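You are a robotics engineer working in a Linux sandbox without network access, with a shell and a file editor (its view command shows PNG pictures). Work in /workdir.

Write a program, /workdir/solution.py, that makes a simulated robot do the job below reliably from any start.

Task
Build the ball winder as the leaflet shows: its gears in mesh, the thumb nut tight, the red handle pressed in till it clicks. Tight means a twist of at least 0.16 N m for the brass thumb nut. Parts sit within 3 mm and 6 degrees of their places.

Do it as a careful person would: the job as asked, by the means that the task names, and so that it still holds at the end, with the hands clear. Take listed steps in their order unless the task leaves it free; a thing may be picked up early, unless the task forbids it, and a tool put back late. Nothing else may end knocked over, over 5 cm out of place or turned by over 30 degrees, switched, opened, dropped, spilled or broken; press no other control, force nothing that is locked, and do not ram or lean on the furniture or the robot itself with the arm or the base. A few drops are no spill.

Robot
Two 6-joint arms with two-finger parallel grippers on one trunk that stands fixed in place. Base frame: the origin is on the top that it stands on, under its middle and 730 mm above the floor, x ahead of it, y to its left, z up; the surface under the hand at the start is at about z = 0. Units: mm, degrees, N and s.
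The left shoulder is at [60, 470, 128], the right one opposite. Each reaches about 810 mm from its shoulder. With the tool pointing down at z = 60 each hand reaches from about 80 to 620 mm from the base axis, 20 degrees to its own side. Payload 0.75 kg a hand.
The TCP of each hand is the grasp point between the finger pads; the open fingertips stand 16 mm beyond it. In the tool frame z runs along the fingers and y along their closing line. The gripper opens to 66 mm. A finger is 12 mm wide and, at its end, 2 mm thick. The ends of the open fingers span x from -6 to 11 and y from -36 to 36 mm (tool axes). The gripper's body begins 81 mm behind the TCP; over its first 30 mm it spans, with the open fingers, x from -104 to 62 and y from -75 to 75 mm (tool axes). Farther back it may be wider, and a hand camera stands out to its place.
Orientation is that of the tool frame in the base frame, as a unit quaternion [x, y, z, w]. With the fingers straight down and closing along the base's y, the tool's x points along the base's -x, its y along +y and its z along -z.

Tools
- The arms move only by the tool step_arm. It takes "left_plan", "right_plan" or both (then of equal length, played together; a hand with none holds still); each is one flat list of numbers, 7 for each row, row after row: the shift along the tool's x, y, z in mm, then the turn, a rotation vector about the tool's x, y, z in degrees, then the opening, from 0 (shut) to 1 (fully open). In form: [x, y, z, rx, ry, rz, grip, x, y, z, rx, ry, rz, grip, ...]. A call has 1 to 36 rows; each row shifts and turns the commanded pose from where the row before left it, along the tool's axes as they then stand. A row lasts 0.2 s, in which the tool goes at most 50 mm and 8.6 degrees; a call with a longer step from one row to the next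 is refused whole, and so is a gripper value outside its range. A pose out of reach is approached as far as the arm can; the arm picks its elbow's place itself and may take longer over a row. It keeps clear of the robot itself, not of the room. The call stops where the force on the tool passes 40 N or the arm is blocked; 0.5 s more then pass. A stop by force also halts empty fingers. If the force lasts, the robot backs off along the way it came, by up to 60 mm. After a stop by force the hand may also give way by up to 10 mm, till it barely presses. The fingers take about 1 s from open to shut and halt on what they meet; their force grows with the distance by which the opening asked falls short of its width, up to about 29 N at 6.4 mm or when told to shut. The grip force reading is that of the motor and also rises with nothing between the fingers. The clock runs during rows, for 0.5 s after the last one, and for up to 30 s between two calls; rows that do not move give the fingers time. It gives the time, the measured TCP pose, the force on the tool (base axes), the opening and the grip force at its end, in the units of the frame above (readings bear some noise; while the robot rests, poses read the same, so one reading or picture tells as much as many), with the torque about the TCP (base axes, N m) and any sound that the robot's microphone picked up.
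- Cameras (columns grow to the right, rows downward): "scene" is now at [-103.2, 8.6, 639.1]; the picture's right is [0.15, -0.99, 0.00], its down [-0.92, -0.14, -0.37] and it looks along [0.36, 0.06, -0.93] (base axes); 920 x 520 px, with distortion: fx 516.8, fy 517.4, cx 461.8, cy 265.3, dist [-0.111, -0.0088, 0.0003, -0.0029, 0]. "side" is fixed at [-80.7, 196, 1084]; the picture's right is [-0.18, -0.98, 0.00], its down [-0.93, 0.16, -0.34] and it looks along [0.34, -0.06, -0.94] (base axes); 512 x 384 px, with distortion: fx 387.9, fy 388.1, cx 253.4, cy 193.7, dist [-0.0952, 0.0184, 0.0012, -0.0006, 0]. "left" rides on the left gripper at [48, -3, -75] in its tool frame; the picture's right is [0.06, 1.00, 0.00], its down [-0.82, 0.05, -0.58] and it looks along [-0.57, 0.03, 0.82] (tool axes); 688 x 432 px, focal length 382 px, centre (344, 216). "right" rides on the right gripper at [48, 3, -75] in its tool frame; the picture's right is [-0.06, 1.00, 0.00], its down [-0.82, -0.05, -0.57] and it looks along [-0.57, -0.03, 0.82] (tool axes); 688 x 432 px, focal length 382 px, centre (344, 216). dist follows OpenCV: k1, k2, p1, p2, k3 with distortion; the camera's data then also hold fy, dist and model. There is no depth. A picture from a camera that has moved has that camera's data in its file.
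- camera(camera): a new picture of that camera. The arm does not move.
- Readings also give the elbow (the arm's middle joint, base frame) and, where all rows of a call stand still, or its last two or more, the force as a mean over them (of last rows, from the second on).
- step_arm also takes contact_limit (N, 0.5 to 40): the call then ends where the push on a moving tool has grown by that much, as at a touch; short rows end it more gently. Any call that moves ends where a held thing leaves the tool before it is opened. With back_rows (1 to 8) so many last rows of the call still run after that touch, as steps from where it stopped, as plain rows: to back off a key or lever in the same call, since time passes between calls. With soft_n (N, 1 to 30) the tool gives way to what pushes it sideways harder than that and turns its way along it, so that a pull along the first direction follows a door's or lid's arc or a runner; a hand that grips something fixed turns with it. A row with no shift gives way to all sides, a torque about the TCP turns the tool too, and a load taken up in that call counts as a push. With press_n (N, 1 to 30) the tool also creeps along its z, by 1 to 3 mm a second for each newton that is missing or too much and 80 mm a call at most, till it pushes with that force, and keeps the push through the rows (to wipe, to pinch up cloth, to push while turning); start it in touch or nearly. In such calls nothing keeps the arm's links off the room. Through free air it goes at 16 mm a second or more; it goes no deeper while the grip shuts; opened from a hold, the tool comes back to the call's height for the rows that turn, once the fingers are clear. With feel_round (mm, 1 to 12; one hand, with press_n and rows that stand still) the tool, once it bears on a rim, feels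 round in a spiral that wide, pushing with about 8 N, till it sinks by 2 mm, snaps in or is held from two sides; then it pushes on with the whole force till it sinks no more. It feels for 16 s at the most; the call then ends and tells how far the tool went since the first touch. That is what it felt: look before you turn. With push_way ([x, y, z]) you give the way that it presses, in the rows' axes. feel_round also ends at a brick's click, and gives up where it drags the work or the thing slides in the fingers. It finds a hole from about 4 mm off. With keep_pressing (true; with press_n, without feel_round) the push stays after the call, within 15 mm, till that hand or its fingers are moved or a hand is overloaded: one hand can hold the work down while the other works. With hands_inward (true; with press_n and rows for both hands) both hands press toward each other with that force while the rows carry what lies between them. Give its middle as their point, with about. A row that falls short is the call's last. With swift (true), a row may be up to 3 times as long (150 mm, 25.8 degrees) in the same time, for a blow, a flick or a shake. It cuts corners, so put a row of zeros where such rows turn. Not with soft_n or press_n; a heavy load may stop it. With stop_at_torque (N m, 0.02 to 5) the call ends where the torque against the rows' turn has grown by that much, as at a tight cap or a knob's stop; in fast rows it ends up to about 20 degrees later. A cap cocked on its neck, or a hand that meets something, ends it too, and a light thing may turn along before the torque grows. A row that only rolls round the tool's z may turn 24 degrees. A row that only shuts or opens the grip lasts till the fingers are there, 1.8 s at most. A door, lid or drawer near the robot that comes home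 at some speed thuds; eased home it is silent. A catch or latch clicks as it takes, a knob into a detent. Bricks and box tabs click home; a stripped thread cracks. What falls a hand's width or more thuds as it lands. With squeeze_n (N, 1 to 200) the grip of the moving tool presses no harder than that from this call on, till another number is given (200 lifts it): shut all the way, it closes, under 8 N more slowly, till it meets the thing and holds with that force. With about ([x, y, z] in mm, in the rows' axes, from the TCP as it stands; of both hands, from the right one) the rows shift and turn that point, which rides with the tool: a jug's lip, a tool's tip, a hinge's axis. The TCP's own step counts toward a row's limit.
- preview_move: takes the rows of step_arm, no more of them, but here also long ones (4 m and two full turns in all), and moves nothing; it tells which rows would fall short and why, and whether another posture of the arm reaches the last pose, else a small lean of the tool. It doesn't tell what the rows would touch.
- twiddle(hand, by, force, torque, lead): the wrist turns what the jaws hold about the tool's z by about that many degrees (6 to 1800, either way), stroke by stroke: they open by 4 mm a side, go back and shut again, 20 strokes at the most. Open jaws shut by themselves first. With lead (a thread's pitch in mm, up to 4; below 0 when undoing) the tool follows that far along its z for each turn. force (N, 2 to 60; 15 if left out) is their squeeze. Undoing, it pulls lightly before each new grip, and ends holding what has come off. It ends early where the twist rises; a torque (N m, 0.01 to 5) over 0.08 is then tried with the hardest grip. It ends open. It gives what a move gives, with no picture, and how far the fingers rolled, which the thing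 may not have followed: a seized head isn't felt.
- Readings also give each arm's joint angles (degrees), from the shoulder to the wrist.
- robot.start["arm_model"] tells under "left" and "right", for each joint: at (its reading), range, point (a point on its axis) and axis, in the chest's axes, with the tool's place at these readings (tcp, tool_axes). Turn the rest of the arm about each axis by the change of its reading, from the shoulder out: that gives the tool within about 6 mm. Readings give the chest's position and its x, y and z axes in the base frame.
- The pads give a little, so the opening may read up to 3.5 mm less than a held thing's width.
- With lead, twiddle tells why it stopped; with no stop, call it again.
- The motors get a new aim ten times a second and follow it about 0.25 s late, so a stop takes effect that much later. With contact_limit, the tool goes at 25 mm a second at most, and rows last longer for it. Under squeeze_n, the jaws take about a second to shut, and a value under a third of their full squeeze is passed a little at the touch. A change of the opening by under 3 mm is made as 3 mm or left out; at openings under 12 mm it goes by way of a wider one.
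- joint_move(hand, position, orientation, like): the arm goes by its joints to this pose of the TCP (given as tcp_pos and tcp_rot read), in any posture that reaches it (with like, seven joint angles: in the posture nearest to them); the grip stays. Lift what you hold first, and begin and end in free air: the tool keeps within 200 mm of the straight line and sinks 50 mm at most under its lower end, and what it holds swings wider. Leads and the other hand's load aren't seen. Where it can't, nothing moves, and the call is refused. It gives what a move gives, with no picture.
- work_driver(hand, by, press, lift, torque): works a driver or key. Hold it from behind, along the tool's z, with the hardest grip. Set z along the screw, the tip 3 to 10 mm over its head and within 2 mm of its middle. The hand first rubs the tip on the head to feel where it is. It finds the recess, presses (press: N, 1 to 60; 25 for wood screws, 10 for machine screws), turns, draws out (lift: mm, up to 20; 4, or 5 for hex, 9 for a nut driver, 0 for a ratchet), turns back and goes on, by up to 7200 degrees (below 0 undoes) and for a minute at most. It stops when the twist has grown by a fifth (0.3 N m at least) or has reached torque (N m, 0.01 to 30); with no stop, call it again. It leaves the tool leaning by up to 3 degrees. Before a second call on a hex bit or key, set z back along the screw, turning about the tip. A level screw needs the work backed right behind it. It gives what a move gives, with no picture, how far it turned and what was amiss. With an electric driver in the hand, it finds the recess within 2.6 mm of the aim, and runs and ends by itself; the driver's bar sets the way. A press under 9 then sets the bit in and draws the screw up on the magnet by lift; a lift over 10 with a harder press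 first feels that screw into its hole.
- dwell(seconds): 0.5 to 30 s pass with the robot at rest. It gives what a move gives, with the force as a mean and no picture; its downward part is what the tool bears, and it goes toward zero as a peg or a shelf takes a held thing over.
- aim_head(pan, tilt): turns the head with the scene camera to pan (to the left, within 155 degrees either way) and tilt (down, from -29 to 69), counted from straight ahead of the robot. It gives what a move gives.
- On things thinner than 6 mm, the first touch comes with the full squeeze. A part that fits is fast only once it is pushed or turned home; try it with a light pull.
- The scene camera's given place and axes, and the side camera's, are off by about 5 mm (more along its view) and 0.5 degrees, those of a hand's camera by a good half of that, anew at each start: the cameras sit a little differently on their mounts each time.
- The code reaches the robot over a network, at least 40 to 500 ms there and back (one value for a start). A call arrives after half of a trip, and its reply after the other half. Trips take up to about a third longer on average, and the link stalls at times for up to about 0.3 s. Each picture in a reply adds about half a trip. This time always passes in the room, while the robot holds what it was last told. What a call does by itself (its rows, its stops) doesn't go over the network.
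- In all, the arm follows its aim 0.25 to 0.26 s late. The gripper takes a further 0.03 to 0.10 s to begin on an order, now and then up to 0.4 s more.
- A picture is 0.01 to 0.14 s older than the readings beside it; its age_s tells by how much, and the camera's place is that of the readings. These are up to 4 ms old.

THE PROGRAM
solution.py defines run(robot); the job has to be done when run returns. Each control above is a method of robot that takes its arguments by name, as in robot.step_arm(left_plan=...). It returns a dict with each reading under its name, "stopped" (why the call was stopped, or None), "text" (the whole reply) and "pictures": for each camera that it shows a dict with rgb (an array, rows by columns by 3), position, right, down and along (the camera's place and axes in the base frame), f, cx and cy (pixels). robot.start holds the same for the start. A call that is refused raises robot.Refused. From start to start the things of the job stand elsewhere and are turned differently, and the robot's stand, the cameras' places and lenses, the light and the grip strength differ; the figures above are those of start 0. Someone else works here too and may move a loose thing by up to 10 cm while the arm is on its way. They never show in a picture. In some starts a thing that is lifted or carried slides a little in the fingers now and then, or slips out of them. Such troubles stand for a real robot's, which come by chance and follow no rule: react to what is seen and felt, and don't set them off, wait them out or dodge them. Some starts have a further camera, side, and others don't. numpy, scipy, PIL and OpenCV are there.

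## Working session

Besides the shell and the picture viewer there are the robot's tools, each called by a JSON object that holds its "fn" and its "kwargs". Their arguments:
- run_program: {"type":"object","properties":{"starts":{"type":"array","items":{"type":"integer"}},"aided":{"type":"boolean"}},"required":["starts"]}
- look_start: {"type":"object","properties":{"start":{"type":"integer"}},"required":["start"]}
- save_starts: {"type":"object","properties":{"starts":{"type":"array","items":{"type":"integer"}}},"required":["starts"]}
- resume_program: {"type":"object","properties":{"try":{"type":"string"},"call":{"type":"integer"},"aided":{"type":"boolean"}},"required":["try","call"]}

Start 0 reads:
t: 0.0
left_tcp_pos: [396.8, 470.4, 301.3]
left_tcp_rot: [0.001, 1.0, -0.001, -0.006]
left_force: [0.3, 0.2, 0.4]
left_torque: [-0.03, 0.0, 0.0]
left_grip_width: 66.0
left_gripper_force: 0.1
left_joint angles: [-0.1, -2.2, 0.0, 78.5, 0.1, 104.4, -0.2]
left_elbow: [108.0, 470.1, 429.8]
right_tcp_pos: [326.5, -317.3, 306.3]
right_tcp_rot: [0.002, 1.0, -0.003, -0.003]
right_force: [0.2, -0.4, 0.4]
right_torque: [-0.02, -0.02, -0.02]
right_grip_width: 66.0
right_gripper_force: 0.0
right_joint angles: [29.8, -7.9, 0.0, 83.9, 0.0, 104.6, 30.0]
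right_elbow: [76.0, -461.0, 433.0]
chest position: [-0.1, -0.0, 128.0]
chest axes: [[1.0, 0.0004, 0.0], [-0.0004, 1.0, 0.0], [0.0, 0.0, 1.0]]
head pan, tilt: [8.7, 68.6]
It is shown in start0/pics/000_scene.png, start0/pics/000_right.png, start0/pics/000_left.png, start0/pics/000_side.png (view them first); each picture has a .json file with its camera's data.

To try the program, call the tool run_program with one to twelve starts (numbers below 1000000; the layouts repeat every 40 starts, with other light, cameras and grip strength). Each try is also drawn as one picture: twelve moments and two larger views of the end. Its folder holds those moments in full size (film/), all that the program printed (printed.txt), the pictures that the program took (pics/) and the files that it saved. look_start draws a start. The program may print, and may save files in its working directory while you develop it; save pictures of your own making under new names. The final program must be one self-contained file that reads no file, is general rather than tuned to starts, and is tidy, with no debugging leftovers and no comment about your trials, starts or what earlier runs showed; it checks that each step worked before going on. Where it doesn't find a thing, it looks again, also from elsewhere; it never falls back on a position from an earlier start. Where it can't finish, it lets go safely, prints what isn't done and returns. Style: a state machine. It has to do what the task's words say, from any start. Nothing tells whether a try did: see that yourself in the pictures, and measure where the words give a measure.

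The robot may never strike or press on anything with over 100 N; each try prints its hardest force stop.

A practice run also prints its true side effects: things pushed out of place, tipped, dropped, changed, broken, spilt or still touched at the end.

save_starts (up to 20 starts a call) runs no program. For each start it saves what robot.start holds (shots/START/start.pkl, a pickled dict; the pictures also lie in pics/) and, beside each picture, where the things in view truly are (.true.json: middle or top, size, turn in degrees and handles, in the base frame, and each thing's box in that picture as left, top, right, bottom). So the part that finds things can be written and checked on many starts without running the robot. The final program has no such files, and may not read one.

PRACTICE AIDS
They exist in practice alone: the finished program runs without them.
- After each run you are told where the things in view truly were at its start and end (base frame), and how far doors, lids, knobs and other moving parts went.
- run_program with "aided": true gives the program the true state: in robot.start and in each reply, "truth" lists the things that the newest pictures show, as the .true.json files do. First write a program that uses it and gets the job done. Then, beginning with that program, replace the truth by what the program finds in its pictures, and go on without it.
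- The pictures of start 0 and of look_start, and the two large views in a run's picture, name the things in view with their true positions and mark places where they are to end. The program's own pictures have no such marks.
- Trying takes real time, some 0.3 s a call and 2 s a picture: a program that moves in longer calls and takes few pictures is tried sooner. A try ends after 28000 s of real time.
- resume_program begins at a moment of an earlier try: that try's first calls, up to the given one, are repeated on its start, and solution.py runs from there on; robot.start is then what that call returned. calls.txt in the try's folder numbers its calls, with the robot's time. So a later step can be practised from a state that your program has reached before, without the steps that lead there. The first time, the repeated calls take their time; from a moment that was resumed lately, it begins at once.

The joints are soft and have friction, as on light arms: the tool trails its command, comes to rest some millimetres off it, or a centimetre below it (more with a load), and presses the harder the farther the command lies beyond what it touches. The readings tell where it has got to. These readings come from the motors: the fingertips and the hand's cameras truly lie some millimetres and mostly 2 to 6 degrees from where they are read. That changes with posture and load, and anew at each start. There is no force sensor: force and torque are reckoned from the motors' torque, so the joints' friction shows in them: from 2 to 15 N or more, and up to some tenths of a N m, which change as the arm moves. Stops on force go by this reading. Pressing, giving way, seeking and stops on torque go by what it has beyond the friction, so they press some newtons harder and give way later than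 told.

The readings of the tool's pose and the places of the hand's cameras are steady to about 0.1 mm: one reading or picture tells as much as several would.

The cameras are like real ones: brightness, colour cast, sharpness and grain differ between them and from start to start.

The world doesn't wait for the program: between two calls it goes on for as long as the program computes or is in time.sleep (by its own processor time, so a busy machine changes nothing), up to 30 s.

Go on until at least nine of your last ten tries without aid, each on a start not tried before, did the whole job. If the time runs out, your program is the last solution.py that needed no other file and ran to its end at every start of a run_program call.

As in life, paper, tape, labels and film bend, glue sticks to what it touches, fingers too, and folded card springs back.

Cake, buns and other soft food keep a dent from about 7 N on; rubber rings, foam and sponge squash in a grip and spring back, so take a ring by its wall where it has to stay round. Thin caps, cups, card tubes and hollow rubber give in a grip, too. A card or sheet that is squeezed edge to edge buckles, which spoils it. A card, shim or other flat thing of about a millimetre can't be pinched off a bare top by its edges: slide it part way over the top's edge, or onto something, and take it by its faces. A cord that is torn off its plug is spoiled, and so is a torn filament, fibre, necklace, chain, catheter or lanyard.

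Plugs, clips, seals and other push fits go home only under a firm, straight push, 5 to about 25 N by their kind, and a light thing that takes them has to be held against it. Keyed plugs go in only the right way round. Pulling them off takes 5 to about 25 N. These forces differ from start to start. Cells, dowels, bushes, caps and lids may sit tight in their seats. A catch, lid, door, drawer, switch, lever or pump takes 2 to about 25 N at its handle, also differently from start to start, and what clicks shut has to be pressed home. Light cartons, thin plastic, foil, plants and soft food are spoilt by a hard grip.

```bash
cd /workdir; ls -laR . | head -50; cat start0/pics/*.json; nproc; free -g; python3 -V; pip list 2>/dev/null | head -50
```

```text
.:
total 16
drwxr-xr-x  4 agent agent 4096 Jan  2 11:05 .
drwxr-xr-x 22 root  root  4096 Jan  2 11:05 ..
drwxr-xr-x  2 agent agent 4096 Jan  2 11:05 pics
drwxr-xr-x  3 agent agent 4096 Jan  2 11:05 start0

./pics:
total 8
drwxr-xr-x 2 agent agent 4096 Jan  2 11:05 .
drwxr-xr-x 4 agent agent 4096 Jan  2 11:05 ..

./start0:
total 12
drwxr-xr-x 3 agent agent 4096 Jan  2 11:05 .
drwxr-xr-x 4 agent agent 4096 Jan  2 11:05 ..
drwxr-xr-x 2 agent agent 4096 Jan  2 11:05 pics

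./start0/pics:
total 1676
drwxr-xr-x 2 agent agent   4096 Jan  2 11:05 .
drwxr-xr-x 3 agent agent   4096 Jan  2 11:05 ..
-rw-r--r-- 1 agent agent    195 Jan  1  1970 000_left.json
-rw-r--r-- 1 agent agent 445910 Jan  1  1970 000_left.png
-rw-r--r-- 1 agent agent    197 Jan  1  1970 000_right.json
-rw-r--r-- 1 agent agent 335390 Jan  1  1970 000_right.png
-rw-r--r-- 1 agent agent    271 Jan  1  1970 000_scene.json
-rw-r--r-- 1 agent agent 605173 Jan  1  1970 000_scene.png
-rw-r--r-- 1 agent agent    276 Jan  1  1970 000_side.json
-rw-r--r-- 1 agent agent 300794 Jan  1  1970 000_side.png
{"position": [350.5, 467.1, 376.9], "right": [-0.059, 0.9983, -0.0007], "down": [0.8239, 0.0491, 0.5645], "along": [0.5636, 0.0328, -0.8254], "f": 382.4, "cx": 344.0, "cy": 216.0, "age_s": 0.035}{"position": [279.3, -313.8, 382.2], "right": [0.0631, 0.998, -0.0049], "down": [0.8214, -0.0491, 0.5682], "along": [0.5669, -0.0399, -0.8228], "f": 382.4, "cx": 344.0, "cy": 216.0, "age_s": 0.053}{"position": [-103.2, 8.6, 639.1], "right": [0.1513, -0.9885, 0.0], "down": [-0.92, -0.1408, -0.3657], "along": [0.3615, 0.0553, -0.9307], "f": 516.8, "cx": 461.8, "cy": 265.3, "fy": 517.4, "dist": [-0.111, -0.0088, 0.0003, -0.0029, 0], "model": "radial", "age_s": 0.052}{"position": [-80.7, 196.0, 1084.0], "right": [-0.1752, -0.9845, 0.0], "down": [-0.9254, 0.1647, -0.3414], "along": [0.3361, -0.0598, -0.9399], "f": 387.9, "cx": 253.4, "cy": 193.7, "fy": 388.1, "dist": [-0.0952, 0.0184, 0.0012, -0.0006, 0], "model": "radial", "age_s": 0.029}2
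               total        used        free      shared  buff/cache   available
Mem:               3           0           3           0           0           3
Swap:              0           0           0
Python 3.13.15
```

View /workdir/start0/pics/000_scene.png

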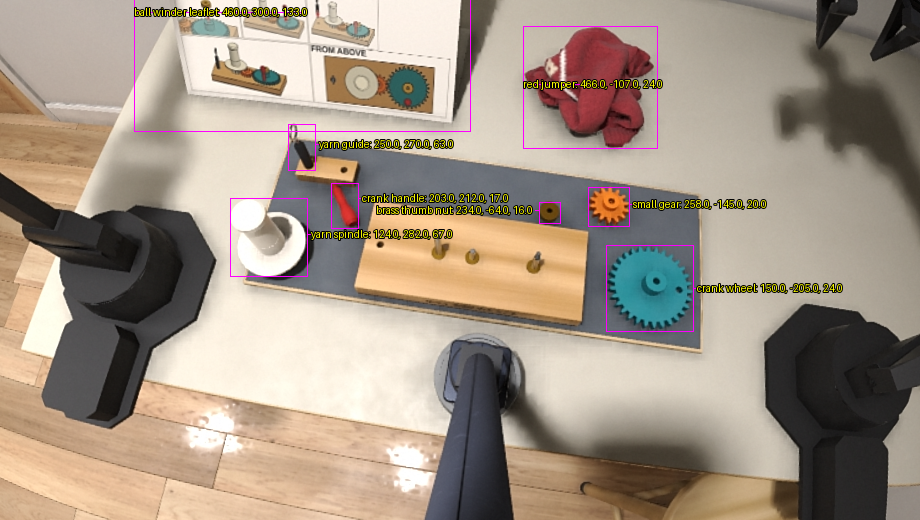

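View /workdir/start0/pics/000_right.png

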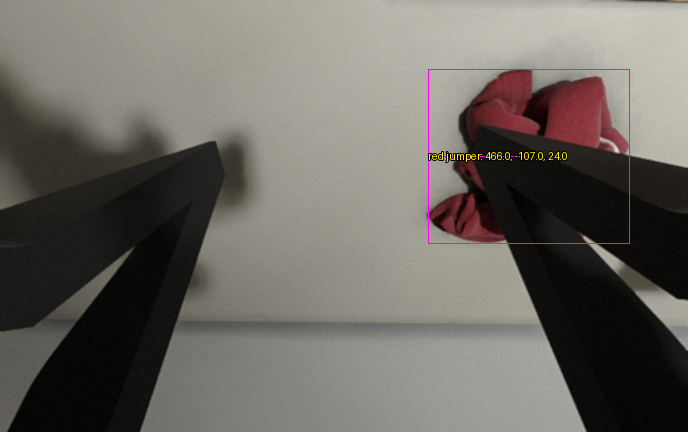

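View /workdir/start0/pics/000_left.png

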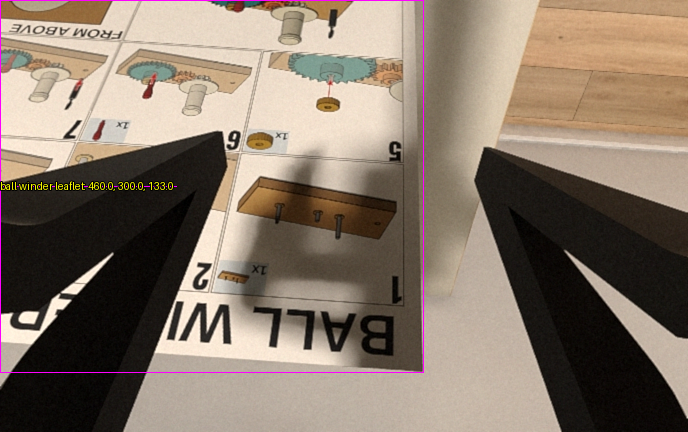

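View /workdir/start0/pics/000_side.png

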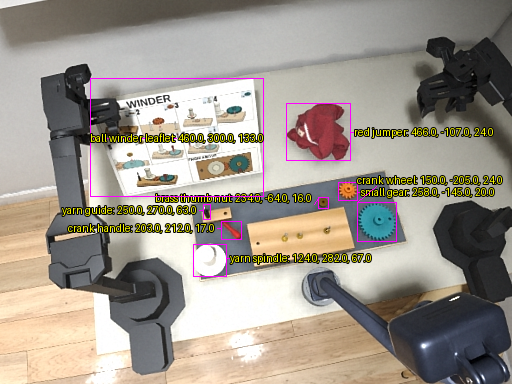

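{"fn": "save_starts", "kwargs": {"starts": [0,1,2,3,4,5,6,7,8,9,10,11,12,13,14,15,16,17,18,19]}}

```text
shots/0: start.pkl, pics/000_scene.true.json, pics/000_right.true.json, pics/000_left.true.json, pics/000_side.true.json
shots/1: start.pkl, pics/000_scene.true.json, pics/000_right.true.json, pics/000_left.true.json, pics/000_side.true.json
shots/2: start.pkl, pics/000_scene.true.json, pics/000_right.true.json, pics/000_left.true.json, pics/000_side.true.json
shots/3: start.pkl, pics/000_scene.true.json, pics/000_right.true.json, pics/000_left.true.json, pics/000_side.true.json
shots/4: start.pkl, pics/000_scene.true.json, pics/000_right.true.json, pics/000_left.true.json, pics/000_side.true.json
shots/5: start.pkl, pics/000_scene.true.json, pics/000_right.true.json, pics/000_left.true.json, pics/000_side.true.json
shots/6: start.pkl, pics/000_scene.true.json, pics/000_right.true.json, pics/000_left.true.json, pics/000_side.true.json
shots/7: start.pkl, pics/000_scene.true.json, pics/000_right.true.json, pics/000_left.true.json, pics/000_side.true.json
shots/8: start.pkl, pics/000_scene.true.json, pics/000_right.true.json, pics/000_left.true.json, pics/000_side.true.json
shots/9: start.pkl, pics/000_scene.true.json, pics/000_right.true.json, pics/000_left.true.json, pics/000_side.true.json
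shots/10: start.pkl, pics/000_scene.true.json, pics/000_right.true.json, pics/000_left.true.json, pics/000_side.true.json
shots/11: start.pkl, pics/000_scene.true.json, pics/000_right.true.json, pics/000_left.true.json, pics/000_side.true.json
shots/12: start.pkl, pics/000_scene.true.json, pics/000_right.true.json, pics/000_left.true.json, pics/000_side.true.json
shots/13: start.pkl, pics/000_scene.true.json, pics/000_right.true.json, pics/000_left.true.json, pics/000_side.true.json
shots/14: start.pkl, pics/000_scene.true.json, pics/000_right.true.json, pics/000_left.true.json, pics/000_side.true.json
shots/15: start.pkl, pics/000_scene.true.json, pics/000_right.true.json, pics/000_left.true.json, pics/000_side.true.json
shots/16: start.pkl, pics/000_scene.true.json, pics/000_right.true.json, pics/000_left.true.json, pics/000_side.true.json
shots/17: start.pkl, pics/000_scene.true.json, pics/000_right.true.json, pics/000_left.true.json, pics/000_side.true.json
shots/18: start.pkl, pics/000_scene.true.json, pics/000_right.true.json, pics/000_left.true.json, pics/000_side.true.json
shots/19: start.pkl, pics/000_scene.true.json, pics/000_right.true.json, pics/000_left.true.json, pics/000_side.true.json
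```

```bash
cd /workdir; ls; python3 -c "
import numpy, scipy, cv2, PIL
print(numpy.__version__, scipy.__version__, cv2.__version__, PIL.__version__)"
```

```text
pics
shots
start0
2.3.5 1.16.1 4.12.0 12.3.0
```

{"fn": "save_starts", "kwargs": {"starts": [20,21,22,23,24,25,26,27,28,29,30,31,32,33,34,35,36,37,38,39]}}

```text
shots/20: start.pkl, pics/000_scene.true.json, pics/000_right.true.json, pics/000_left.true.json, pics/000_side.true.json
shots/21: start.pkl, pics/000_scene.true.json, pics/000_right.true.json, pics/000_left.true.json, pics/000_side.true.json
shots/22: start.pkl, pics/000_scene.true.json, pics/000_right.true.json, pics/000_left.true.json, pics/000_side.true.json
shots/23: start.pkl, pics/000_scene.true.json, pics/000_right.true.json, pics/000_left.true.json, pics/000_side.true.json
shots/24: start.pkl, pics/000_scene.true.json, pics/000_right.true.json, pics/000_left.true.json, pics/000_side.true.json
shots/25: start.pkl, pics/000_scene.true.json, pics/000_right.true.json, pics/000_left.true.json, pics/000_side.true.json
shots/26: start.pkl, pics/000_scene.true.json, pics/000_right.true.json, pics/000_left.true.json, pics/000_side.true.json
shots/27: start.pkl, pics/000_scene.true.json, pics/000_right.true.json, pics/000_left.true.json, pics/000_side.true.json
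shots/28: start.pkl, pics/000_scene.true.json, pics/000_right.true.json, pics/000_left.true.json, pics/000_side.true.json
shots/29: start.pkl, pics/000_scene.true.json, pics/000_right.true.json, pics/000_left.true.json, pics/000_side.true.json
shots/30: start.pkl, pics/000_scene.true.json, pics/000_right.true.json, pics/000_left.true.json, pics/000_side.true.json
shots/31: start.pkl, pics/000_scene.true.json, pics/000_right.true.json, pics/000_left.true.json, pics/000_side.true.json
shots/32: start.pkl, pics/000_scene.true.json, pics/000_right.true.json, pics/000_left.true.json, pics/000_side.true.json
shots/33: start.pkl, pics/000_scene.true.json, pics/000_right.true.json, pics/000_left.true.json, pics/000_side.true.json
shots/34: start.pkl, pics/000_scene.true.json, pics/000_right.true.json, pics/000_left.true.json, pics/000_side.true.json
shots/35: start.pkl, pics/000_scene.true.json, pics/000_right.true.json, pics/000_left.true.json, pics/000_side.true.json
shots/36: start.pkl, pics/000_scene.true.json, pics/000_right.true.json, pics/000_left.true.json, pics/000_side.true.json
shots/37: start.pkl, pics/000_scene.true.json, pics/000_right.true.json, pics/000_left.true.json, pics/000_side.true.json
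shots/38: start.pkl, pics/000_scene.true.json, pics/000_right.true.json, pics/000_left.true.json, pics/000_side.true.json
shots/39: start.pkl, pics/000_scene.true.json, pics/000_right.true.json, pics/000_left.true.json, pics/000_side.true.json
```

```bash
cd /workdir; ls shots/0 shots/0/pics; cat shots/0/pics/000_scene.true.json; echo; cat shots/0/pics/000_side.true.json; python3 -c "
import pickle
s=pickle.load(open('shots/0/start.pkl','rb'))
for k,v in s.items():
    if k=='pictures':
        for c,p in v.items(): print(c,{a:(b.shape if a=='rgb' else b) for a,b in p.items()})
    else: print(k,':',v)
"
```

```text
shots/0:
pics
start.pkl

shots/0/pics:
000_left.json
000_left.png
000_left.true.json
000_right.json
000_right.png
000_right.true.json
000_scene.json
000_scene.png
000_scene.true.json
000_side.json
000_side.png
000_side.true.json
{"time_s": 0.0, "things": [{"name": "small gear", "centre": [258.0, -145.0, 20.0], "size": [55.0, 54.0, 22.0], "yaw": 78.0, "tilt": 0, "foot_top_z": [9.0, 31.0], "box": [588, 187, 629, 226]}, {"name": "yarn spindle", "centre": [124.0, 282.0, 67.0], "size": [88.0, 88.0, 115.0], "yaw": 71.0, "tilt": 0, "foot_top_z": [9.0, 124.0], "box": [230, 198, 307, 276]}, {"name": "crank wheel", "centre": [150.0, -205.0, 24.0], "size": [111.0, 111.0, 30.0], "yaw": -90.0, "tilt": 0, "foot_top_z": [9.0, 39.0], "box": [606, 245, 693, 331]}, {"name": "yarn guide", "centre": [250.0, 270.0, 63.0], "size": [14.0, 23.0, 105.0], "yaw": -90.0, "tilt": 0, "foot_top_z": [11.0, 116.0], "box": [288, 124, 315, 170]}, {"name": "brass thumb nut", "centre": [234.0, -64.0, 16.0], "size": [27.0, 27.0, 14.0], "yaw": -77.0, "tilt": 0, "foot_top_z": [9.0, 23.0], "box": [539, 202, 560, 223]}, {"name": "crank handle", "centre": [203.0, 212.0, 17.0], "size": [19.0, 19.0, 71.0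], "yaw": 112.0, "tilt": 86, "foot_top_z": [3.0, 31.0], "box": [331, 183, 358, 228]}, {"name": "ball winder leaflet", "centre": [460.0, 300.0, 133.0], "size": [420.0, 193.0, 265.0], "yaw": -90.0, "tilt": 0, "foot_top_z": [0.0, 265.0], "box": [134, -111, 470, 131]}, {"name": "red jumper", "centre": [466.0, -107.0, 24.0], "corners": [[369.0, -166.0, 2.0], [544.0, -206.0, 2.0], [540.0, -59.0, 3.0], [421.0, -38.0, 13.0]], "top_z": 88.0, "own_corners": [[479.0, -11.0, 5.0], [554.0, -193.0, 3.0], [491.0, -150.0, 8.0], [411.0, -112.0, 3.0]], "lies_open": 0.2, "neck": [532.0, -83.0, 1.0], "box": [523, 26, 657, 148]}]}
{"time_s": 0.0, "things": [{"name": "small gear", "centre": [258.0, -145.0, 20.0], "size": [55.0, 54.0, 22.0], "yaw": 78.0, "tilt": 0, "foot_top_z": [9.0, 31.0], "box": [338, 182, 357, 200]}, {"name": "yarn spindle", "centre": [124.0, 282.0, 67.0], "size": [88.0, 88.0, 115.0], "yaw": 71.0, "tilt": 0, "foot_top_z": [9.0, 124.0], "box": [193, 244, 226, 276]}, {"name": "crank wheel", "centre": [150.0, -205.0, 24.0], "size": [111.0, 111.0, 30.0], "yaw": -90.0, "tilt": 0, "foot_top_z": [9.0, 39.0], "box": [357, 202, 396, 241]}, {"name": "yarn guide", "centre": [250.0, 270.0, 63.0], "size": [14.0, 23.0, 105.0], "yaw": -90.0, "tilt": 0, "foot_top_z": [11.0, 116.0], "box": [203, 204, 210, 219]}, {"name": "brass thumb nut", "centre": [234.0, -64.0, 16.0], "size": [27.0, 27.0, 14.0], "yaw": -77.0, "tilt": 0, "foot_top_z": [9.0, 23.0], "box": [318, 197, 328, 208]}, {"name": "crank handle", "centre": [203.0, 212.0, 17.0], "size": [19.0, 19.0, 71.0], "yaw": 112.0, "tilt": 86, "foot_top_z": [3.0, 31.0], "box": [221, 221, 241, 239]}, {"name": "ball winder leaflet", "centre": [460.0, 300.0, 133.0], "size": [420.0, 193.0, 265.0], "yaw": -90.0, "tilt": 0, "foot_top_z": [0.0, 265.0],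 "box": [90, 78, 263, 196]}, {"name": "red jumper", "centre": [466.0, -107.0, 24.0], "corners": [[369.0, -166.0, 2.0], [544.0, -206.0, 2.0], [540.0, -59.0, 3.0], [421.0, -38.0, 13.0]], "top_z": 88.0, "own_corners": [[479.0, -11.0, 5.0], [554.0, -193.0, 3.0], [491.0, -150.0, 8.0], [411.0, -112.0, 3.0]], "lies_open": 0.2, "neck": [532.0, -83.0, 1.0], "box": [286, 103, 350, 160]}]}stopped : None
text : t: 0.0
left_tcp_pos: [396.8, 470.4, 301.3]
left_tcp_rot: [0.001, 1.0, -0.001, -0.006]
left_force: [0.3, 0.2, 0.4]
left_torque: [-0.03, 0.0, 0.0]
left_grip_width: 66.0
left_gripper_force: 0.1
left_joint angles: [-0.1, -2.2, 0.0, 78.5, 0.1, 104.4, -0.2]
left_elbow: [108.0, 470.1, 429.8]
right_tcp_pos: [326.5, -317.3, 306.3]
right_tcp_rot: [0.002, 1.0, -0.003, -0.003]
right_force: [0.2, -0.4, 0.4]
right_torque: [-0.02, -0.02, -0.02]
right_grip_width: 66.0
right_gripper_force: 0.0
right_joint angles: [29.8, -7.9, 0.0, 83.9, 0.0, 104.6, 30.0]
right_elbow: [76.0, -461.0, 433.0]
chest position: [-0.1, -0.0, 128.0]
chest axes: [[1.0, 0.0004, 0.0], [-0.0004, 1.0, 0.0], [0.0, 0.0, 1.0]]
head pan, tilt: [8.7, 68.6]
t : 0.0
left_tcp_pos : [396.8, 470.4, 301.3]
left_tcp_rot : [0.001, 1.0, -0.001, -0.006]
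left_force : [0.3, 0.2, 0.4]
left_torque : [-0.03, 0.0, 0.0]
left_grip_width : 66.0
left_gripper_force : 0.1
left_joint angles : [-0.1, -2.2, 0.0, 78.5, 0.1, 104.4, -0.2]
left_elbow : [108.0, 470.1, 429.8]
right_tcp_pos : [326.5, -317.3, 306.3]
right_tcp_rot : [0.002, 1.0, -0.003, -0.003]
right_force : [0.2, -0.4, 0.4]
right_torque : [-0.02, -0.02, -0.02]
right_grip_width : 66.0
right_gripper_force : 0.0
right_joint angles : [29.8, -7.9, 0.0, 83.9, 0.0, 104.6, 30.0]
right_elbow : [76.0, -461.0, 433.0]
chest position : [-0.1, -0.0, 128.0]
chest axes : [[1.0, 0.0004, 0.0], [-0.0004, 1.0, 0.0], [0.0, 0.0, 1.0]]
head pan, tilt : [8.7, 68.6]
scene {'position': array([-103.2,    8.6,  639.1]), 'right': array([ 0.1513, -0.9885,  0.    ]), 'down': array([-0.92  , -0.1408, -0.3657]), 'along': array([ 0.3615,  0.0553, -0.9307]), 'f': 516.8, 'cx': 461.8, 'cy': 265.3, 'fy': 517.4, 'dist': array([-0.111 , -0.0088,  0.0003, -0.0029,  0.    ]), 'model': 'radial', 'age_s': 0.052, 'rgb': (520, 920, 3)}
right {'position': array([ 279.3, -313.8,  382.2]), 'right': array([ 0.0631,  0.998 , -0.0049]), 'down': array([ 0.8214, -0.0491,  0.5682]), 'along': array([ 0.5669, -0.0399, -0.8228]), 'f': 382.4, 'cx': 344.0, 'cy': 216.0, 'age_s': 0.053, 'rgb': (432, 688, 3)}
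left {'position': array([350.5, 467.1, 376.9]), 'right': array([-5.900e-02,  9.983e-01, -7.000e-04]), 'down': array([0.8239, 0.0491, 0.5645]), 'along': array([ 0.5636,  0.0328, -0.8254]), 'f': 382.4, 'cx': 344.0, 'cy': 216.0, 'age_s': 0.035, 'rgb': (432, 688, 3)}
side {'position': array([ -80.7,  196. , 1084. ]), 'right': array([-0.1752, -0.9845,  0.    ]), 'down': array([-0.9254,  0.1647, -0.3414]), 'along': array([ 0.3361, -0.0598, -0.9399]), 'f': 387.9, 'cx': 253.4, 'cy': 193.7, 'fy': 388.1, 'dist': array([-0.0952,  0.0184,  0.0012, -0.0006,  0.    ]), 'model': 'radial', 'age_s': 0.029, 'rgb': (384, 512, 3)}
arm_model : {'left': {'at': [-0.13, -2.23, 0.0, 78.52, 0.1, 104.43, -0.24], 'range': [[-175.0, 175.0], [-104.0, 70.0], [0.0, 0.0], [2.0, 178.0], [-175.0, 175.0], [-105.0, 126.0], [-175.0, 175.0]], 'point': [[60.0, 470.0, -48.0], [60.0, 470.0, 0.0], [60.0, 470.0, 0.0], [107.8, 470.1, 302.1], [302.1, 470.5, 349.5], [399.3, 470.8, 373.2], [398.0, 470.6, 268.5]], 'axis': [[0.0, 0.0, -1.0], [-0.0022, 1.0, 0.0], [0.0, 0.0, 0.0], [-0.0022, 1.0, 0.0], [-0.9715, -0.0022, -0.237], [-0.0018, 1.0, -0.0017], [0.0125, 0.0018, 0.9999]], 'slides': [False, False, False, False, False, False, False], 'tcp': [396.8, 470.4, 173.5], 'tool_axes': [[-0.9999, 0.0015, 0.0117], [0.0015, 1.0, -0.0018], [-0.0117, -0.0018, -0.9999]]}, 'right': {'at': [29.81, -7.89, 0.0, 83.87, 0.01, 104.57, 30.0], 'range': [[-175.0, 175.0], [-104.0, 70.0], [0.0, 0.0], [2.0, 178.0], [-175.0, 175.0], [-105.0, 126.0], [-175.0, 175.0]], 'point': [[60.0, -470.0, -48.0], [60.0, -470.0, 0.0], [60.0, -470.0, 0.0], [75.4, -461.2, 305.4], [243.8, -364.7, 353.8], [328.0, -316.4, 378.1], [327.1, -316.9, 273.3]], 'axis': [[0.0, 0.0, 1.0], [-0.4972, 0.8676, 0.0], [0.0, 0.0, 0.0], [-0.4972, 0.8676, 0.0], [0.8418, 0.4824, 0.2423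], [-0.4972, 0.8676, 0.0001], [-0.0084, -0.0047, -1.0]], 'slides': [False, False, False, False, False, False, False], 'tcp': [326.4, -317.4, 178.3], 'tool_axes': [[-1.0, 0.0039, 0.0076], [0.0039, 1.0, -0.0047], [-0.0076, -0.0047, -1.0]]}}
```

```bash
cd /workdir; mkdir -p dev view; python3 -c "
import json,pickle
for i in range(40):
    s=pickle.load(open(f'shots/{i}/start.pkl','rb'))
    t=json.load(open(f'shots/{i}/pics/000_scene.true.json'))
    print(i, list(s['pictures']), s['pictures']['scene']['rgb'].shape, s['pictures']['left']['rgb'].shape, s['pictures']['scene']['position'], s['head pan, tilt'], s['left_tcp_pos'], s['right_tcp_pos'], s['chest position'], s['arm_model']['left']['point'][0])
    print('    ', '; '.join(f\"{x['name'][-7:]} {[int(v) for v in x['centre']]} {x.get('yaw')}\" for x in t['things']))
"
python3 -c "
import cv2,numpy as np
for k in range(4):
    ims=[cv2.resize(cv2.imread(f'shots/{i}/pics/000_scene.png'),(690,390),interpolation=cv2.INTER_AREA) for i in range(k*10,k*10+10)]
    ims+= [ims[0]*0]*2
    cv2.imwrite(f'view/m{k}.png',np.vstack([np.hstack(ims[j*3:j*3+3]) for j in range(4)]))
"
```

```text
0 ['scene', 'right', 'left', 'side'] (520, 920, 3) (432, 688, 3) [-103.2    8.6  639.1] [8.7, 68.6] [396.8, 470.4, 301.3] [326.5, -317.3, 306.3] [-0.1, -0.0, 128.0] [60.0, 470.0, -48.0]
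     ll gear [258, -145, 20] 78.0; spindle [124, 282, 67] 71.0; k wheel [150, -205, 24] -90.0; n guide [250, 270, 63] -90.0; umb nut [234, -64, 16] -77.0;  handle [203, 212, 17] 112.0; leaflet [460, 300, 133] -90.0;  jumper [466, -107, 24] None
1 ['scene', 'right', 'left', 'side'] (520, 920, 3) (432, 688, 3) [-108.6   25.2  638.9] [26.1, 68.8] [290.2, 13.9, 227.3] [356.0, -305.4, 229.4] [0.1, -0.1, 128.0] [60.0, 470.0, -48.0]
     ll gear [304, 139, 20] 75.0; spindle [95, 272, 67] 62.0; k wheel [268, -224, 24] -1.0; n guide [250, 270, 63] -90.0; umb nut [101, -180, 16] 133.0;  handle [243, -42, 17] -115.0; t board [190, 20, 14] -90.0; er base [145, 25, 49] -90.0;  jumper [466, -107, 24] None; leaflet [482, 289, 133] -86.0
2 ['scene', 'right', 'left', 'side'] (520, 920, 3) (432, 688, 3) [-99.4   6.3 641.7] [5.9, 66.0] [319.3, 153.4, 228.7] [331.9, -123.6, 228.8] [0.1, 0.2, 127.8] [60.0, 470.0, -48.0]
     ll gear [292, 200, 20] -24.0; spindle [79, 249, 67] -134.0; k wheel [259, -220, 24] -2.0; n guide [250, 270, 63] -90.0; umb nut [254, 58, 16] -114.0;  handle [305, -58, 15] -3.0; leaflet [464, 241, 133] -85.0;  jumper [466, -107, 24] None; t board [190, 20, 14] -90.0; er base [145, 25, 49] -90.0
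3 ['scene', 'right', 'left', 'side'] (520, 920, 3) (432, 688, 3) [-99.9  -4.2 641.2] [-4.0, 66.5] [340.9, 97.7, 227.4] [289.3, -205.1, 298.3] [-0.0, -0.1, 127.8] [60.0, 470.0, -48.0]
     ll gear [279, 64, 20] 100.0; spindle [123, 243, 67] -112.0; k wheel [217, -206, 24] 115.0; n guide [250, 270, 63] -90.0; umb nut [282, -63, 16] 162.0;  handle [185, 330, 13] 136.0; leaflet [490, 241, 133] -78.0; t board [190, 20, 14] -90.0; er base [145, 25, 49] -90.0;  jumper [466, -107, 24] None
4 ['scene', 'right', 'left', 'side'] (520, 920, 3) (432, 688, 3) [-102.4   15.   640.6] [14.6, 67.0] [349.0, 62.2, 227.7] [284.8, -211.2, 321.3] [-0.1, -0.0, 128.0] [60.0, 470.0, -48.0]
     ll gear [296, -136, 20] -143.0; spindle [109, 270, 67] 165.0; k wheel [80, -212, 24] 131.0; n guide [250, 270, 63] -90.0; umb nut [259, 149, 16] 53.0;  handle [336, 170, 8] 168.0; leaflet [474, 226, 133] -92.0; t board [190, 20, 14] -90.0;  jumper [466, -107, 24] None; er base [145, 25, 49] -90.0
5 ['scene', 'right', 'left', 'side'] (520, 920, 3) (432, 688, 3) [-89.3  14.1 652.4] [11.3, 56.8] [310.7, 170.3, 288.1] [328.7, -132.3, 228.1] [0.1, 0.1, 128.0] [60.0, 470.0, -48.0]
     ll gear [303, 27, 20] 20.0; spindle [165, 292, 67] -125.0; k wheel [150, -205, 24] -90.0; n guide [250, 270, 63] -90.0; umb nut [294, 170, 16] -141.0;  handle [240, -51, 17] -100.0;  jumper [466, -107, 24] None; leaflet [486, 276, 133] -97.0; t board [190, 20, 14] -90.0; er base [145, 25, 49] -90.0
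6 ['scene', 'right', 'left', 'side'] (520, 920, 3) (432, 688, 3) [-106.3   19.5  638.9] [19.9, 68.8] [289.6, 20.1, 227.3] [308.0, -283.4, 308.3] [0.0, -0.1, 128.0] [60.0, 470.0, -48.0]
     ll gear [304, 33, 20] 23.0; spindle [89, 283, 67] 103.0; k wheel [188, -197, 24] -80.0; n guide [250, 270, 63] -90.0; umb nut [293, -193, 16] -97.0;  handle [222, 206, 17] 90.0; t board [190, 20, 14] -90.0; er base [145, 25, 49] -90.0;  jumper [466, -107, 24] None; leaflet [462, 287, 133] -87.0
7 ['scene', 'right', 'left', 'side'] (520, 920, 3) (432, 688, 3) [-99.7  15.1 642.8] [14.1, 65.0] [314.8, 162.6, 228.7] [325.0, -140.7, 276.9] [0.3, 0.0, 127.9] [60.0, 470.0, -48.0]
     ll gear [272, 138, 20] -132.0; spindle [117, 314, 67] 12.0; k wheel [277, -138, 24] 85.0; n guide [250, 270, 63] -90.0; umb nut [238, -7, 16] -45.0;  handle [284, 223, 17] -86.0; leaflet [467, 259, 133] -80.0;  jumper [466, -107, 24] None; t board [190, 20, 14] -90.0; er base [145, 25, 49] -90.0
8 ['scene', 'right', 'left', 'side'] (520, 920, 3) (432, 688, 3) [-103.6    9.8  638.9] [9.9, 68.8] [289.9, 11.8, 227.0] [271.6, -228.2, 311.4] [-0.1, 0.3, 127.9] [60.0, 470.0, -48.0]
     ll gear [290, 57, 20] -36.0; spindle [132, 311, 67] 50.0; k wheel [150, -205, 24] -90.0; n guide [250, 270, 63] -90.0; umb nut [282, -115, 16] 125.0;  handle [253, 131, 17] 82.0; t board [190, 20, 14] -90.0; er base [145, 25, 49] -90.0;  jumper [466, -107, 24] None; leaflet [499, 231, 133] -97.0
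9 ['scene', 'right', 'left', 'side'] (520, 920, 3) (432, 688, 3) [-108.2   24.4  638.9] [25.2, 68.8] [342.7, 90.0, 257.3] [358.2, -217.2, 229.0] [0.1, -0.2, 127.9] [60.0, 470.0, -48.0]
     ll gear [299, 149, 20] -154.0; spindle [93, 287, 67] 51.0; k wheel [100, -187, 24] -178.0; n guide [250, 270, 63] -90.0; umb nut [315, -139, 9] 137.0;  handle [317, -7, 13] -39.0; leaflet [460, 233, 133] -89.0;  jumper [466, -107, 24] None; t board [190, 20, 14] -90.0; er base [145, 25, 49] -90.0
10 ['scene', 'right', 'left', 'side'] (520, 920, 3) (432, 688, 3) [-93.6  -9.2 647.2] [-7.9, 61.1] [320.9, 149.6, 228.7] [336.6, -110.1, 227.7] [-0.0, -0.0, 128.1] [60.0, 470.0, -48.0]
     ll gear [179, 194, 20] -91.0; spindle [81, 263, 67] 108.0; k wheel [107, -258, 24] -42.0; n guide [250, 220, 63] -90.0; umb nut [313, 120, 11] -101.0;  handle [316, -54, 8] -20.0; leaflet [486, 190, 133] -78.0;  jumper [466, -157, 24] None; t board [190, -30, 14] -90.0; er base [145, -25, 49] -90.0
11 ['scene', 'right', 'left', 'side'] (520, 920, 3) (432, 688, 3) [-100.7    1.   640.4] [0.9, 67.2] [340.5, 101.0, 253.8] [350.7, -228.3, 229.1] [-0.2, 0.1, 128.0] [60.0, 470.0, -48.0]
     ll gear [249, 92, 20] 10.0; spindle [83, 304, 67] 29.0; k wheel [140, -216, 24] -22.0; n guide [250, 270, 63] -90.0; umb nut [239, -35, 16] -145.0;  handle [273, 179, 17] 40.0;  jumper [466, -107, 24] None; leaflet [491, 268, 133] -79.0; t board [190, 20, 14] -90.0; er base [145, 25, 49] -90.0
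12 ['scene', 'right', 'left', 'side'] (520, 920, 3) (432, 688, 3) [-94.    2.  646.2] [1.8, 62.0] [346.8, 74.6, 227.7] [302.5, -185.6, 299.5] [0.2, -0.1, 127.9] [60.0, 470.0, -48.0]
     ll gear [301, 108, 20] -64.0; spindle [170, 295, 67] -175.0; k wheel [219, -188, 24] 180.0; n guide [250, 270, 63] -90.0; umb nut [290, -50, 16] -103.0;  handle [111, 201, 17] -165.0; leaflet [470, 281, 133] -93.0; t board [190, 20, 14] -90.0; er base [145, 25, 49] -90.0;  jumper [466, -107, 24] None
13 ['scene', 'right', 'left', 'side'] (520, 920, 3) (432, 688, 3) [-91.9  21.5 651.6] [17.5, 57.5] [336.4, 111.0, 228.2] [323.0, -145.2, 227.9] [0.0, -0.0, 127.9] [60.0, 470.0, -48.0]
     ll gear [284, 118, 20] -156.0; spindle [113, 245, 67] -34.0; k wheel [211, -208, 24] 55.0; n guide [250, 270, 63] -90.0; umb nut [315, -40, 9] 145.0;  handle [305, 220, 15] 4.0;  jumper [466, -107, 24] None; leaflet [496, 247, 133] -93.0; t board [190, 20, 14] -90.0; er base [145, 25, 49] -90.0
14 ['scene', 'right', 'left', 'side'] (520, 920, 3) (432, 688, 3) [-104.    11.9  638.9] [12.1, 68.8] [348.1, 65.5, 228.3] [315.0, -276.0, 276.8] [0.0, -0.0, 128.0] [60.0, 470.0, -48.0]
     ll gear [290, 80, 20] -46.0; spindle [166, 283, 67] -80.0; k wheel [189, -210, 24] 83.0; n guide [250, 270, 63] -90.0; umb nut [314, -145, 9] -67.0;  handle [278, -71, 17] -60.0; leaflet [482, 238, 133] -82.0; t board [190, 20, 14] -90.0; er base [145, 25, 49] -90.0;  jumper [466, -107, 24] None
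15 ['scene', 'right', 'left', 'side'] (520, 920, 3) (432, 688, 3) [-103.8   10.3  638.9] [10.5, 68.8] [287.2, 43.8, 265.6] [286.1, -208.7, 282.3] [-0.0, -0.1, 128.1] [60.0, 470.0, -48.0]
     ll gear [297, 111, 20] -28.0; spindle [95, 311, 67] -118.0; k wheel [65, -220, 23] -54.0; n guide [250, 270, 63] -90.0; umb nut [312, -164, 12] -82.0;  handle [288, 234, 17] -2.0; t board [190, 20, 14] -90.0; er base [145, 25, 49] -90.0;  jumper [466, -107, 24] None; leaflet [480, 297, 133] -95.0
16 ['scene', 'right', 'left', 'side'] (520, 920, 3) (432, 688, 3) [-107.7   23.1  638.8] [23.8, 68.8] [348.7, 64.6, 227.9] [397.4, -330.0, 262.1] [0.0, 0.0, 127.9] [60.0, 470.0, -48.0]
     ll gear [293, 175, 20] 112.0; spindle [135, 309, 67] 97.0; k wheel [98, -204, 24] 116.0; n guide [250, 270, 63] -90.0; umb nut [235, -201, 16] 40.0;  handle [264, 6, 17] -63.0; leaflet [509, 234, 133] -102.0; t board [190, 20, 14] -90.0; er base [145, 25, 49] -90.0;  jumper [466, -107, 24] None;  jumper [620, -282, 643] -91.0
17 ['scene', 'right', 'left', 'side'] (520, 920, 3) (432, 688, 3) [-93.2   5.1 647.1] [4.4, 61.2] [353.3, 36.1, 226.8] [306.3, -178.8, 296.9] [0.1, -0.1, 128.0] [60.0, 470.0, -48.0]
     ll gear [283, 94, 20] 158.0; spindle [93, 290, 67] 116.0; k wheel [196, -218, 24] -149.0; n guide [250, 270, 63] -90.0; umb nut [265, -100, 16] -99.0;  handle [219, 222, 17] -92.0;  jumper [466, -107, 24] None; t board [190, 20, 14] -90.0; er base [145, 25, 49] -90.0; leaflet [488, 249, 133] -96.0
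18 ['scene', 'right', 'left', 'side'] (520, 920, 3) (432, 688, 3) [-100.1    2.8  641. ] [2.7, 66.7] [289.9, 9.2, 227.9] [309.7, -341.4, 277.7] [0.1, 0.0, 128.1] [60.0, 470.0, -48.0]
     ll gear [315, -38, 18] 2.0; spindle [76, 309, 67] 63.0; k wheel [178, -208, 24] -11.0; n guide [250, 270, 63] -90.0; umb nut [278, -162, 16] -76.0;  handle [272, 189, 17] 111.0; t board [190, 20, 14] -90.0; er base [145, 25, 49] -90.0;  jumper [466, -107, 24] None; leaflet [512, 253, 133] -92.0
19 ['scene', 'right', 'left', 'side'] (520, 920, 3) (432, 688, 3) [-107.6   22.9  638.9] [23.6, 68.8] [289.0, 27.7, 227.7] [389.6, -406.4, 260.0] [-0.1, -0.1, 128.1] [60.0, 470.0, -48.0]
     ll gear [296, -107, 20] -40.0; spindle [83, 241, 67] 166.0; k wheel [135, -218, 24] -166.0; n guide [250, 270, 63] -90.0; umb nut [242, -25, 16] -12.0;  handle [249, 138, 17] 74.0; t board [190, 20, 14] -90.0; er base [145, 25, 49] -90.0; leaflet [443, 212, 133] -92.0;  jumper [466, -107, 24] None
20 ['scene', 'right', 'left', 'side'] (520, 920, 3) (432, 688, 3) [-9.980e+01 -2.000e-01  6.411e+02] [-0.2, 66.5] [339.4, 103.6, 228.2] [313.6, -165.9, 229.5] [-0.2, 0.0, 128.0] [60.0, 470.0, -48.0]
     ll gear [269, 102, 20] -179.0; spindle [108, 292, 67] 88.0; k wheel [137, -219, 24] 169.0; n guide [250, 270, 63] -90.0; umb nut [290, -61, 16] 110.0;  handle [246, 3, 17] -80.0; leaflet [451, 292, 133] -93.0;  jumper [466, -107, 24] None; t board [190, 20, 14] -90.0; er base [145, 25, 49] -90.0
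21 ['scene', 'right', 'left', 'side'] (520, 920, 3) (432, 688, 3) [-98.7   7.3 642.4] [6.8, 65.4] [347.2, 73.2, 228.1] [292.7, -200.5, 280.9] [0.0, 0.1, 128.1] [60.0, 470.0, -48.0]
     ll gear [286, 52, 20] -16.0; spindle [128, 296, 67] -166.0; k wheel [194, -197, 24] -18.0; n guide [250, 270, 63] -90.0; umb nut [312, -102, 12] 84.0;  handle [261, 161, 17] -9.0; leaflet [462, 210, 133] -91.0; t board [190, 20, 14] -90.0; er base [145, 25, 49] -90.0;  jumper [466, -107, 24] None
22 ['scene', 'right', 'left', 'side'] (520, 920, 3) (432, 688, 3) [-96.6  11.2 644.7] [10.0, 63.3] [295.4, 196.6, 300.1] [331.5, -125.2, 228.2] [-0.0, 0.1, 128.0] [60.0, 470.0, -48.0]
     ll gear [287, 69, 20] 160.0; spindle [98, 234, 67] 32.0; k wheel [295, -110, 24] 94.0; n guide [250, 220, 63] -90.0; umb nut [315, 161, 9] -87.0;  handle [211, 240, 17] 131.0;  jumper [466, -157, 24] None; t board [190, -30, 14] -90.0; leaflet [487, 186, 133] -90.0; er base [145, -25, 49] -90.0
23 ['scene', 'right', 'left', 'side'] (520, 920, 3) (432, 688, 3) [-99.6  -5.4 641.5] [-5.1, 66.2] [289.8, 18.7, 227.3] [275.9, -222.7, 305.0] [-0.1, 0.2, 128.0] [60.0, 470.0, -48.0]
     ll gear [274, -92, 20] 85.0; spindle [122, 252, 67] -113.0; k wheel [183, -215, 24] -13.0; n guide [250, 270, 63] -90.0; umb nut [248, 4, 16] 155.0;  handle [258, 160, 17] -159.0; t board [190, 20, 14] -90.0; er base [145, 25, 49] -90.0;  jumper [466, -107, 24] None; leaflet [472, 288, 133] -85.0
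24 ['scene', 'right', 'left', 'side'] (520, 920, 3) (432, 688, 3) [-93.7  -3.  646.4] [-2.6, 61.7] [280.7, 72.8, 267.5] [336.4, -248.8, 229.1] [0.1, -0.0, 128.0] [60.0, 470.0, -48.0]
     ll gear [300, 138, 20] -165.0; spindle [112, 255, 67] 143.0; k wheel [206, -262, 24] 28.0; n guide [250, 220, 63] -90.0; umb nut [257, -41, 16] 7.0;  handle [313, -57, 14] -66.0;  jumper [466, -157, 24] None; leaflet [468, 188, 133] -87.0; t board [190, -30, 14] -90.0; er base [145, -25, 49] -90.0
25 ['scene', 'right', 'left', 'side'] (520, 920, 3) (432, 688, 3) [-103.     3.7  638.9] [3.8, 68.8] [395.9, 469.8, 251.5] [353.8, -377.2, 253.3] [0.0, 0.2, 128.0] [60.0, 470.0, -48.0]
     ll gear [271, -167, 20] -155.0; spindle [289, 61, 67] 9.0; k wheel [65, -250, 23] -106.0; n guide [250, 220, 63] -90.0; umb nut [251, -48, 16] 145.0;  handle [55, 228, 8] -179.0; leaflet [481, 248, 133] -87.0;  jumper [466, -157, 24] None
26 ['scene', 'right', 'left', 'side'] (520, 920, 3) (432, 688, 3) [-91.2  14.6 650.5] [12.0, 58.4] [331.6, 125.3, 228.5] [330.1, -127.9, 229.1] [0.2, 0.1, 128.2] [60.0, 470.0, -48.0]
     ll gear [286, 28, 20] 114.0; spindle [127, 317, 67] -108.0; k wheel [206, -214, 24] 129.0; n guide [250, 270, 63] -90.0; umb nut [304, 153, 16] 149.0;  handle [241, 116, 17] -58.0;  jumper [466, -107, 24] None; leaflet [505, 229, 133] -103.0; t board [190, 20, 14] -90.0; er base [145, 25, 49] -90.0
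27 ['scene', 'right', 'left', 'side'] (520, 920, 3) (432, 688, 3) [-86.   21.  658.2] [15.9, 52.4] [308.5, 174.8, 262.8] [337.1, -108.8, 228.3] [-0.0, 0.0, 128.0] [60.0, 470.0, -48.0]
     ll gear [301, 139, 20] -122.0; spindle [92, 293, 67] 72.0; k wheel [263, -192, 24] 85.0; n guide [250, 270, 63] -90.0; umb nut [315, 58, 10] -123.0;  handle [237, 168, 17] 30.0;  jumper [466, -107, 24] None; leaflet [504, 252, 133] -86.0; t board [190, 20, 14] -90.0; er base [145, 25, 49] -90.0
28 ['scene', 'right', 'left', 'side'] (520, 920, 3) (432, 688, 3) [-99.8  24.3 645.2] [22.0, 62.9] [349.1, 62.2, 227.6] [311.6, -279.4, 318.4] [0.1, -0.1, 128.0] [60.0, 470.0, -48.0]
     ll gear [255, 41, 20] 92.0; spindle [77, 262, 67] 154.0; k wheel [245, -214, 24] 72.0; n guide [250, 270, 63] -90.0; umb nut [283, -116, 16] -11.0;  handle [319, 23, 13] -79.0; t board [190, 20, 14] -90.0; leaflet [511, 243, 133] -101.0;  jumper [466, -107, 24] None; er base [145, 25, 49] -90.0
29 ['scene', 'right', 'left', 'side'] (520, 920, 3) (432, 688, 3) [-91.4  17.8 651. ] [14.6, 57.9] [347.6, 71.5, 252.4] [338.3, -245.8, 275.8] [0.1, 0.0, 128.0] [60.0, 470.0, -48.0]
     ll gear [280, 180, 20] -152.0; spindle [131, 232, 67] 76.0; k wheel [150, -205, 24] -90.0; n guide [250, 270, 63] -90.0; umb nut [270, -173, 16] 178.0;  handle [238, -126, 17] 116.0; leaflet [504, 210, 133] -90.0; t board [190, 20, 14] -90.0;  jumper [466, -107, 24] None; er base [145, 25, 49] -90.0
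30 ['scene', 'right', 'left', 'side'] (520, 920, 3) (432, 688, 3) [-107.6   23.5  639. ] [24.3, 68.6] [395.2, 471.0, 204.1] [298.2, -364.3, 322.0] [0.0, -0.1, 128.0] [60.0, 470.0, -48.0]
     ll gear [253, -92, 20] 163.0; spindle [89, 244, 67] -36.0; k wheel [98, -192, 24] -90.0; n guide [250, 270, 63] -90.0; umb nut [251, -166, 16] -101.0;  handle [277, 161, 17] -102.0; leaflet [468, 275, 133] -96.0;  jumper [466, -107, 24] None
31 ['scene', 'right', 'left', 'side'] (520, 920, 3) (432, 688, 3) [-103.9   11.4  638.8] [11.5, 68.8] [287.8, 40.3, 272.9] [294.7, -297.9, 343.3] [0.1, -0.0, 127.9] [60.0, 470.0, -48.0]
     ll gear [304, 141, 20] -164.0; spindle [81, 214, 67] -109.0; k wheel [150, -255, 24] -90.0; n guide [250, 220, 63] -90.0; umb nut [284, -184, 16] 54.0;  handle [304, -26, 15] 74.0; t board [190, -30, 14] -90.0; er base [145, -25, 49] -90.0; leaflet [483, 203, 133] -81.0;  jumper [466, -157, 24] None;  jumper [620, -332, 643] -91.0
32 ['scene', 'right', 'left', 'side'] (520, 920, 3) (432, 688, 3) [-106.6   20.5  638.8] [21.0, 68.8] [360.1, 213.8, 228.8] [279.2, -80.6, 265.6] [0.0, 0.1, 128.0] [60.0, 470.0, -48.0]
     ll gear [310, 132, 19] -11.0; spindle [122, 297, 67] 47.0; k wheel [70, -191, 23] 90.0; n guide [250, 270, 63] -90.0; umb nut [239, 113, 16] -90.0;  handle [222, 210, 17] 171.0; leaflet [505, 233, 133] -103.0; t board [190, 20, 14] -90.0; er base [145, 25, 49] -90.0;  jumper [466, -107, 24] None
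33 ['scene', 'right', 'left', 'side'] (520, 920, 3) (432, 688, 3) [-100.8    5.5  640.6] [5.3, 67.1] [353.3, 36.2, 227.2] [281.7, -214.5, 288.0] [-0.0, 0.0, 127.8] [60.0, 470.0, -48.0]
     ll gear [300, 104, 20] 34.0; spindle [167, 308, 67] 26.0; k wheel [175, -214, 24] 151.0; n guide [250, 270, 63] -90.0; umb nut [297, -130, 16] -2.0;  handle [273, 195, 17] -116.0;  jumper [466, -107, 24] None; t board [190, 20, 14] -90.0; leaflet [495, 240, 133] -94.0; er base [145, 25, 49] -90.0
34 ['scene', 'right', 'left', 'side'] (520, 920, 3) (432, 688, 3) [-98.7  13.9 643.3] [12.8, 64.5] [324.1, 143.8, 229.3] [333.2, -121.2, 266.8] [0.1, 0.0, 128.1] [60.0, 470.0, -48.0]
     ll gear [135, 220, 20] 164.0; spindle [93, 317, 67] 8.0; k wheel [83, -209, 24] 23.0; n guide [250, 270, 63] -90.0; umb nut [262, -44, 16] 94.0;  handle [289, 211, 17] 56.0; leaflet [461, 235, 133] -96.0;  jumper [466, -107, 24] None; t board [190, 20, 14] -90.0; er base [145, 25, 49] -90.0
35 ['scene', 'right', 'left', 'side'] (520, 920, 3) (432, 688, 3) [-92.6   2.6 647.5] [2.2, 60.8] [355.8, 220.6, 229.1] [282.4, -67.3, 277.1] [0.0, -0.2, 128.0] [60.0, 470.0, -48.0]
     ll gear [265, 118, 20] -10.0; spindle [119, 240, 67] -47.0; k wheel [107, -216, 24] -149.0; n guide [250, 270, 63] -90.0; umb nut [294, 216, 16] -134.0;  handle [205, 240, 17] -105.0; leaflet [460, 317, 133] -89.0; t board [190, 20, 14] -90.0; er base [145, 25, 49] -90.0;  jumper [466, -107, 24] None
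36 ['scene', 'right', 'left', 'side'] (520, 920, 3) (432, 688, 3) [-9.650e+01 -2.000e-01  6.439e+02] [-0.2, 64.0] [322.9, 146.8, 228.6] [325.4, -138.5, 228.8] [0.0, 0.1, 128.2] [60.0, 470.0, -48.0]
     ll gear [286, 154, 20] -92.0; spindle [124, 279, 67] -172.0; k wheel [163, -208, 24] 37.0; n guide [250, 270, 63] -90.0; umb nut [315, 22, 9] 2.0;  handle [130, 193, 17] 167.0;  jumper [466, -107, 24] None; leaflet [463, 315, 133] -84.0; t board [190, 20, 14] -90.0; er base [145, 25, 49] -90.0
37 ['scene', 'right', 'left', 'side'] (520, 920, 3) (432, 688, 3) [-89.7  20.6 653.7] [16.3, 55.8] [395.1, 469.4, 204.5] [268.3, -232.0, 321.8] [0.1, 0.0, 128.0] [60.0, 470.0, -48.0]
     ll gear [311, -157, 19] -130.0; spindle [144, 299, 67] 141.0; k wheel [150, -205, 24] -90.0; n guide [250, 270, 63] -90.0; umb nut [290, -29, 16] 130.0;  handle [149, 213, 17] -91.0; leaflet [471, 255, 133] -91.0;  jumper [466, -107, 24] None; er base [145, 25, 49] -90.0; t board [190, 20, 14] -90.0
38 ['scene', 'right', 'left', 'side'] (520, 920, 3) (432, 688, 3) [-104.   -11.6  638.9] [-11.7, 68.8] [350.3, 54.6, 226.8] [336.2, -248.7, 229.7] [0.0, 0.0, 127.9] [60.0, 470.0, -48.0]
     ll gear [299, 64, 20] -117.0; spindle [123, 212, 67] -11.0; k wheel [150, -255, 24] -90.0; n guide [250, 220, 63] -90.0; umb nut [288, -32, 16] 130.0;  handle [205, 211, 17] -93.0;  jumper [466, -157, 24] None; leaflet [508, 208, 133] -81.0; t board [190, -30, 14] -90.0; er base [145, -25, 49] -90.0
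39 ['scene', 'right', 'left', 'side'] (520, 920, 3) (432, 688, 3) [-94.5  -6.7 646. ] [-5.8, 62.2] [352.8, 35.0, 226.3] [303.5, -288.1, 326.7] [-0.1, 0.0, 127.9] [60.0, 470.0, -48.0]
     ll gear [266, -148, 20] -33.0; spindle [97, 307, 67] -10.0; k wheel [76, -218, 24] 123.0; n guide [250, 270, 63] -90.0; umb nut [315, 36, 9] -119.0;  handle [308, 169, 15] 48.0;  jumper [466, -107, 24] None; t board [190, 20, 14] -90.0; er base [145, 25, 49] -90.0; leaflet [486, 266, 133] -95.0;  jumper [620, -282, 643] -91.0
```

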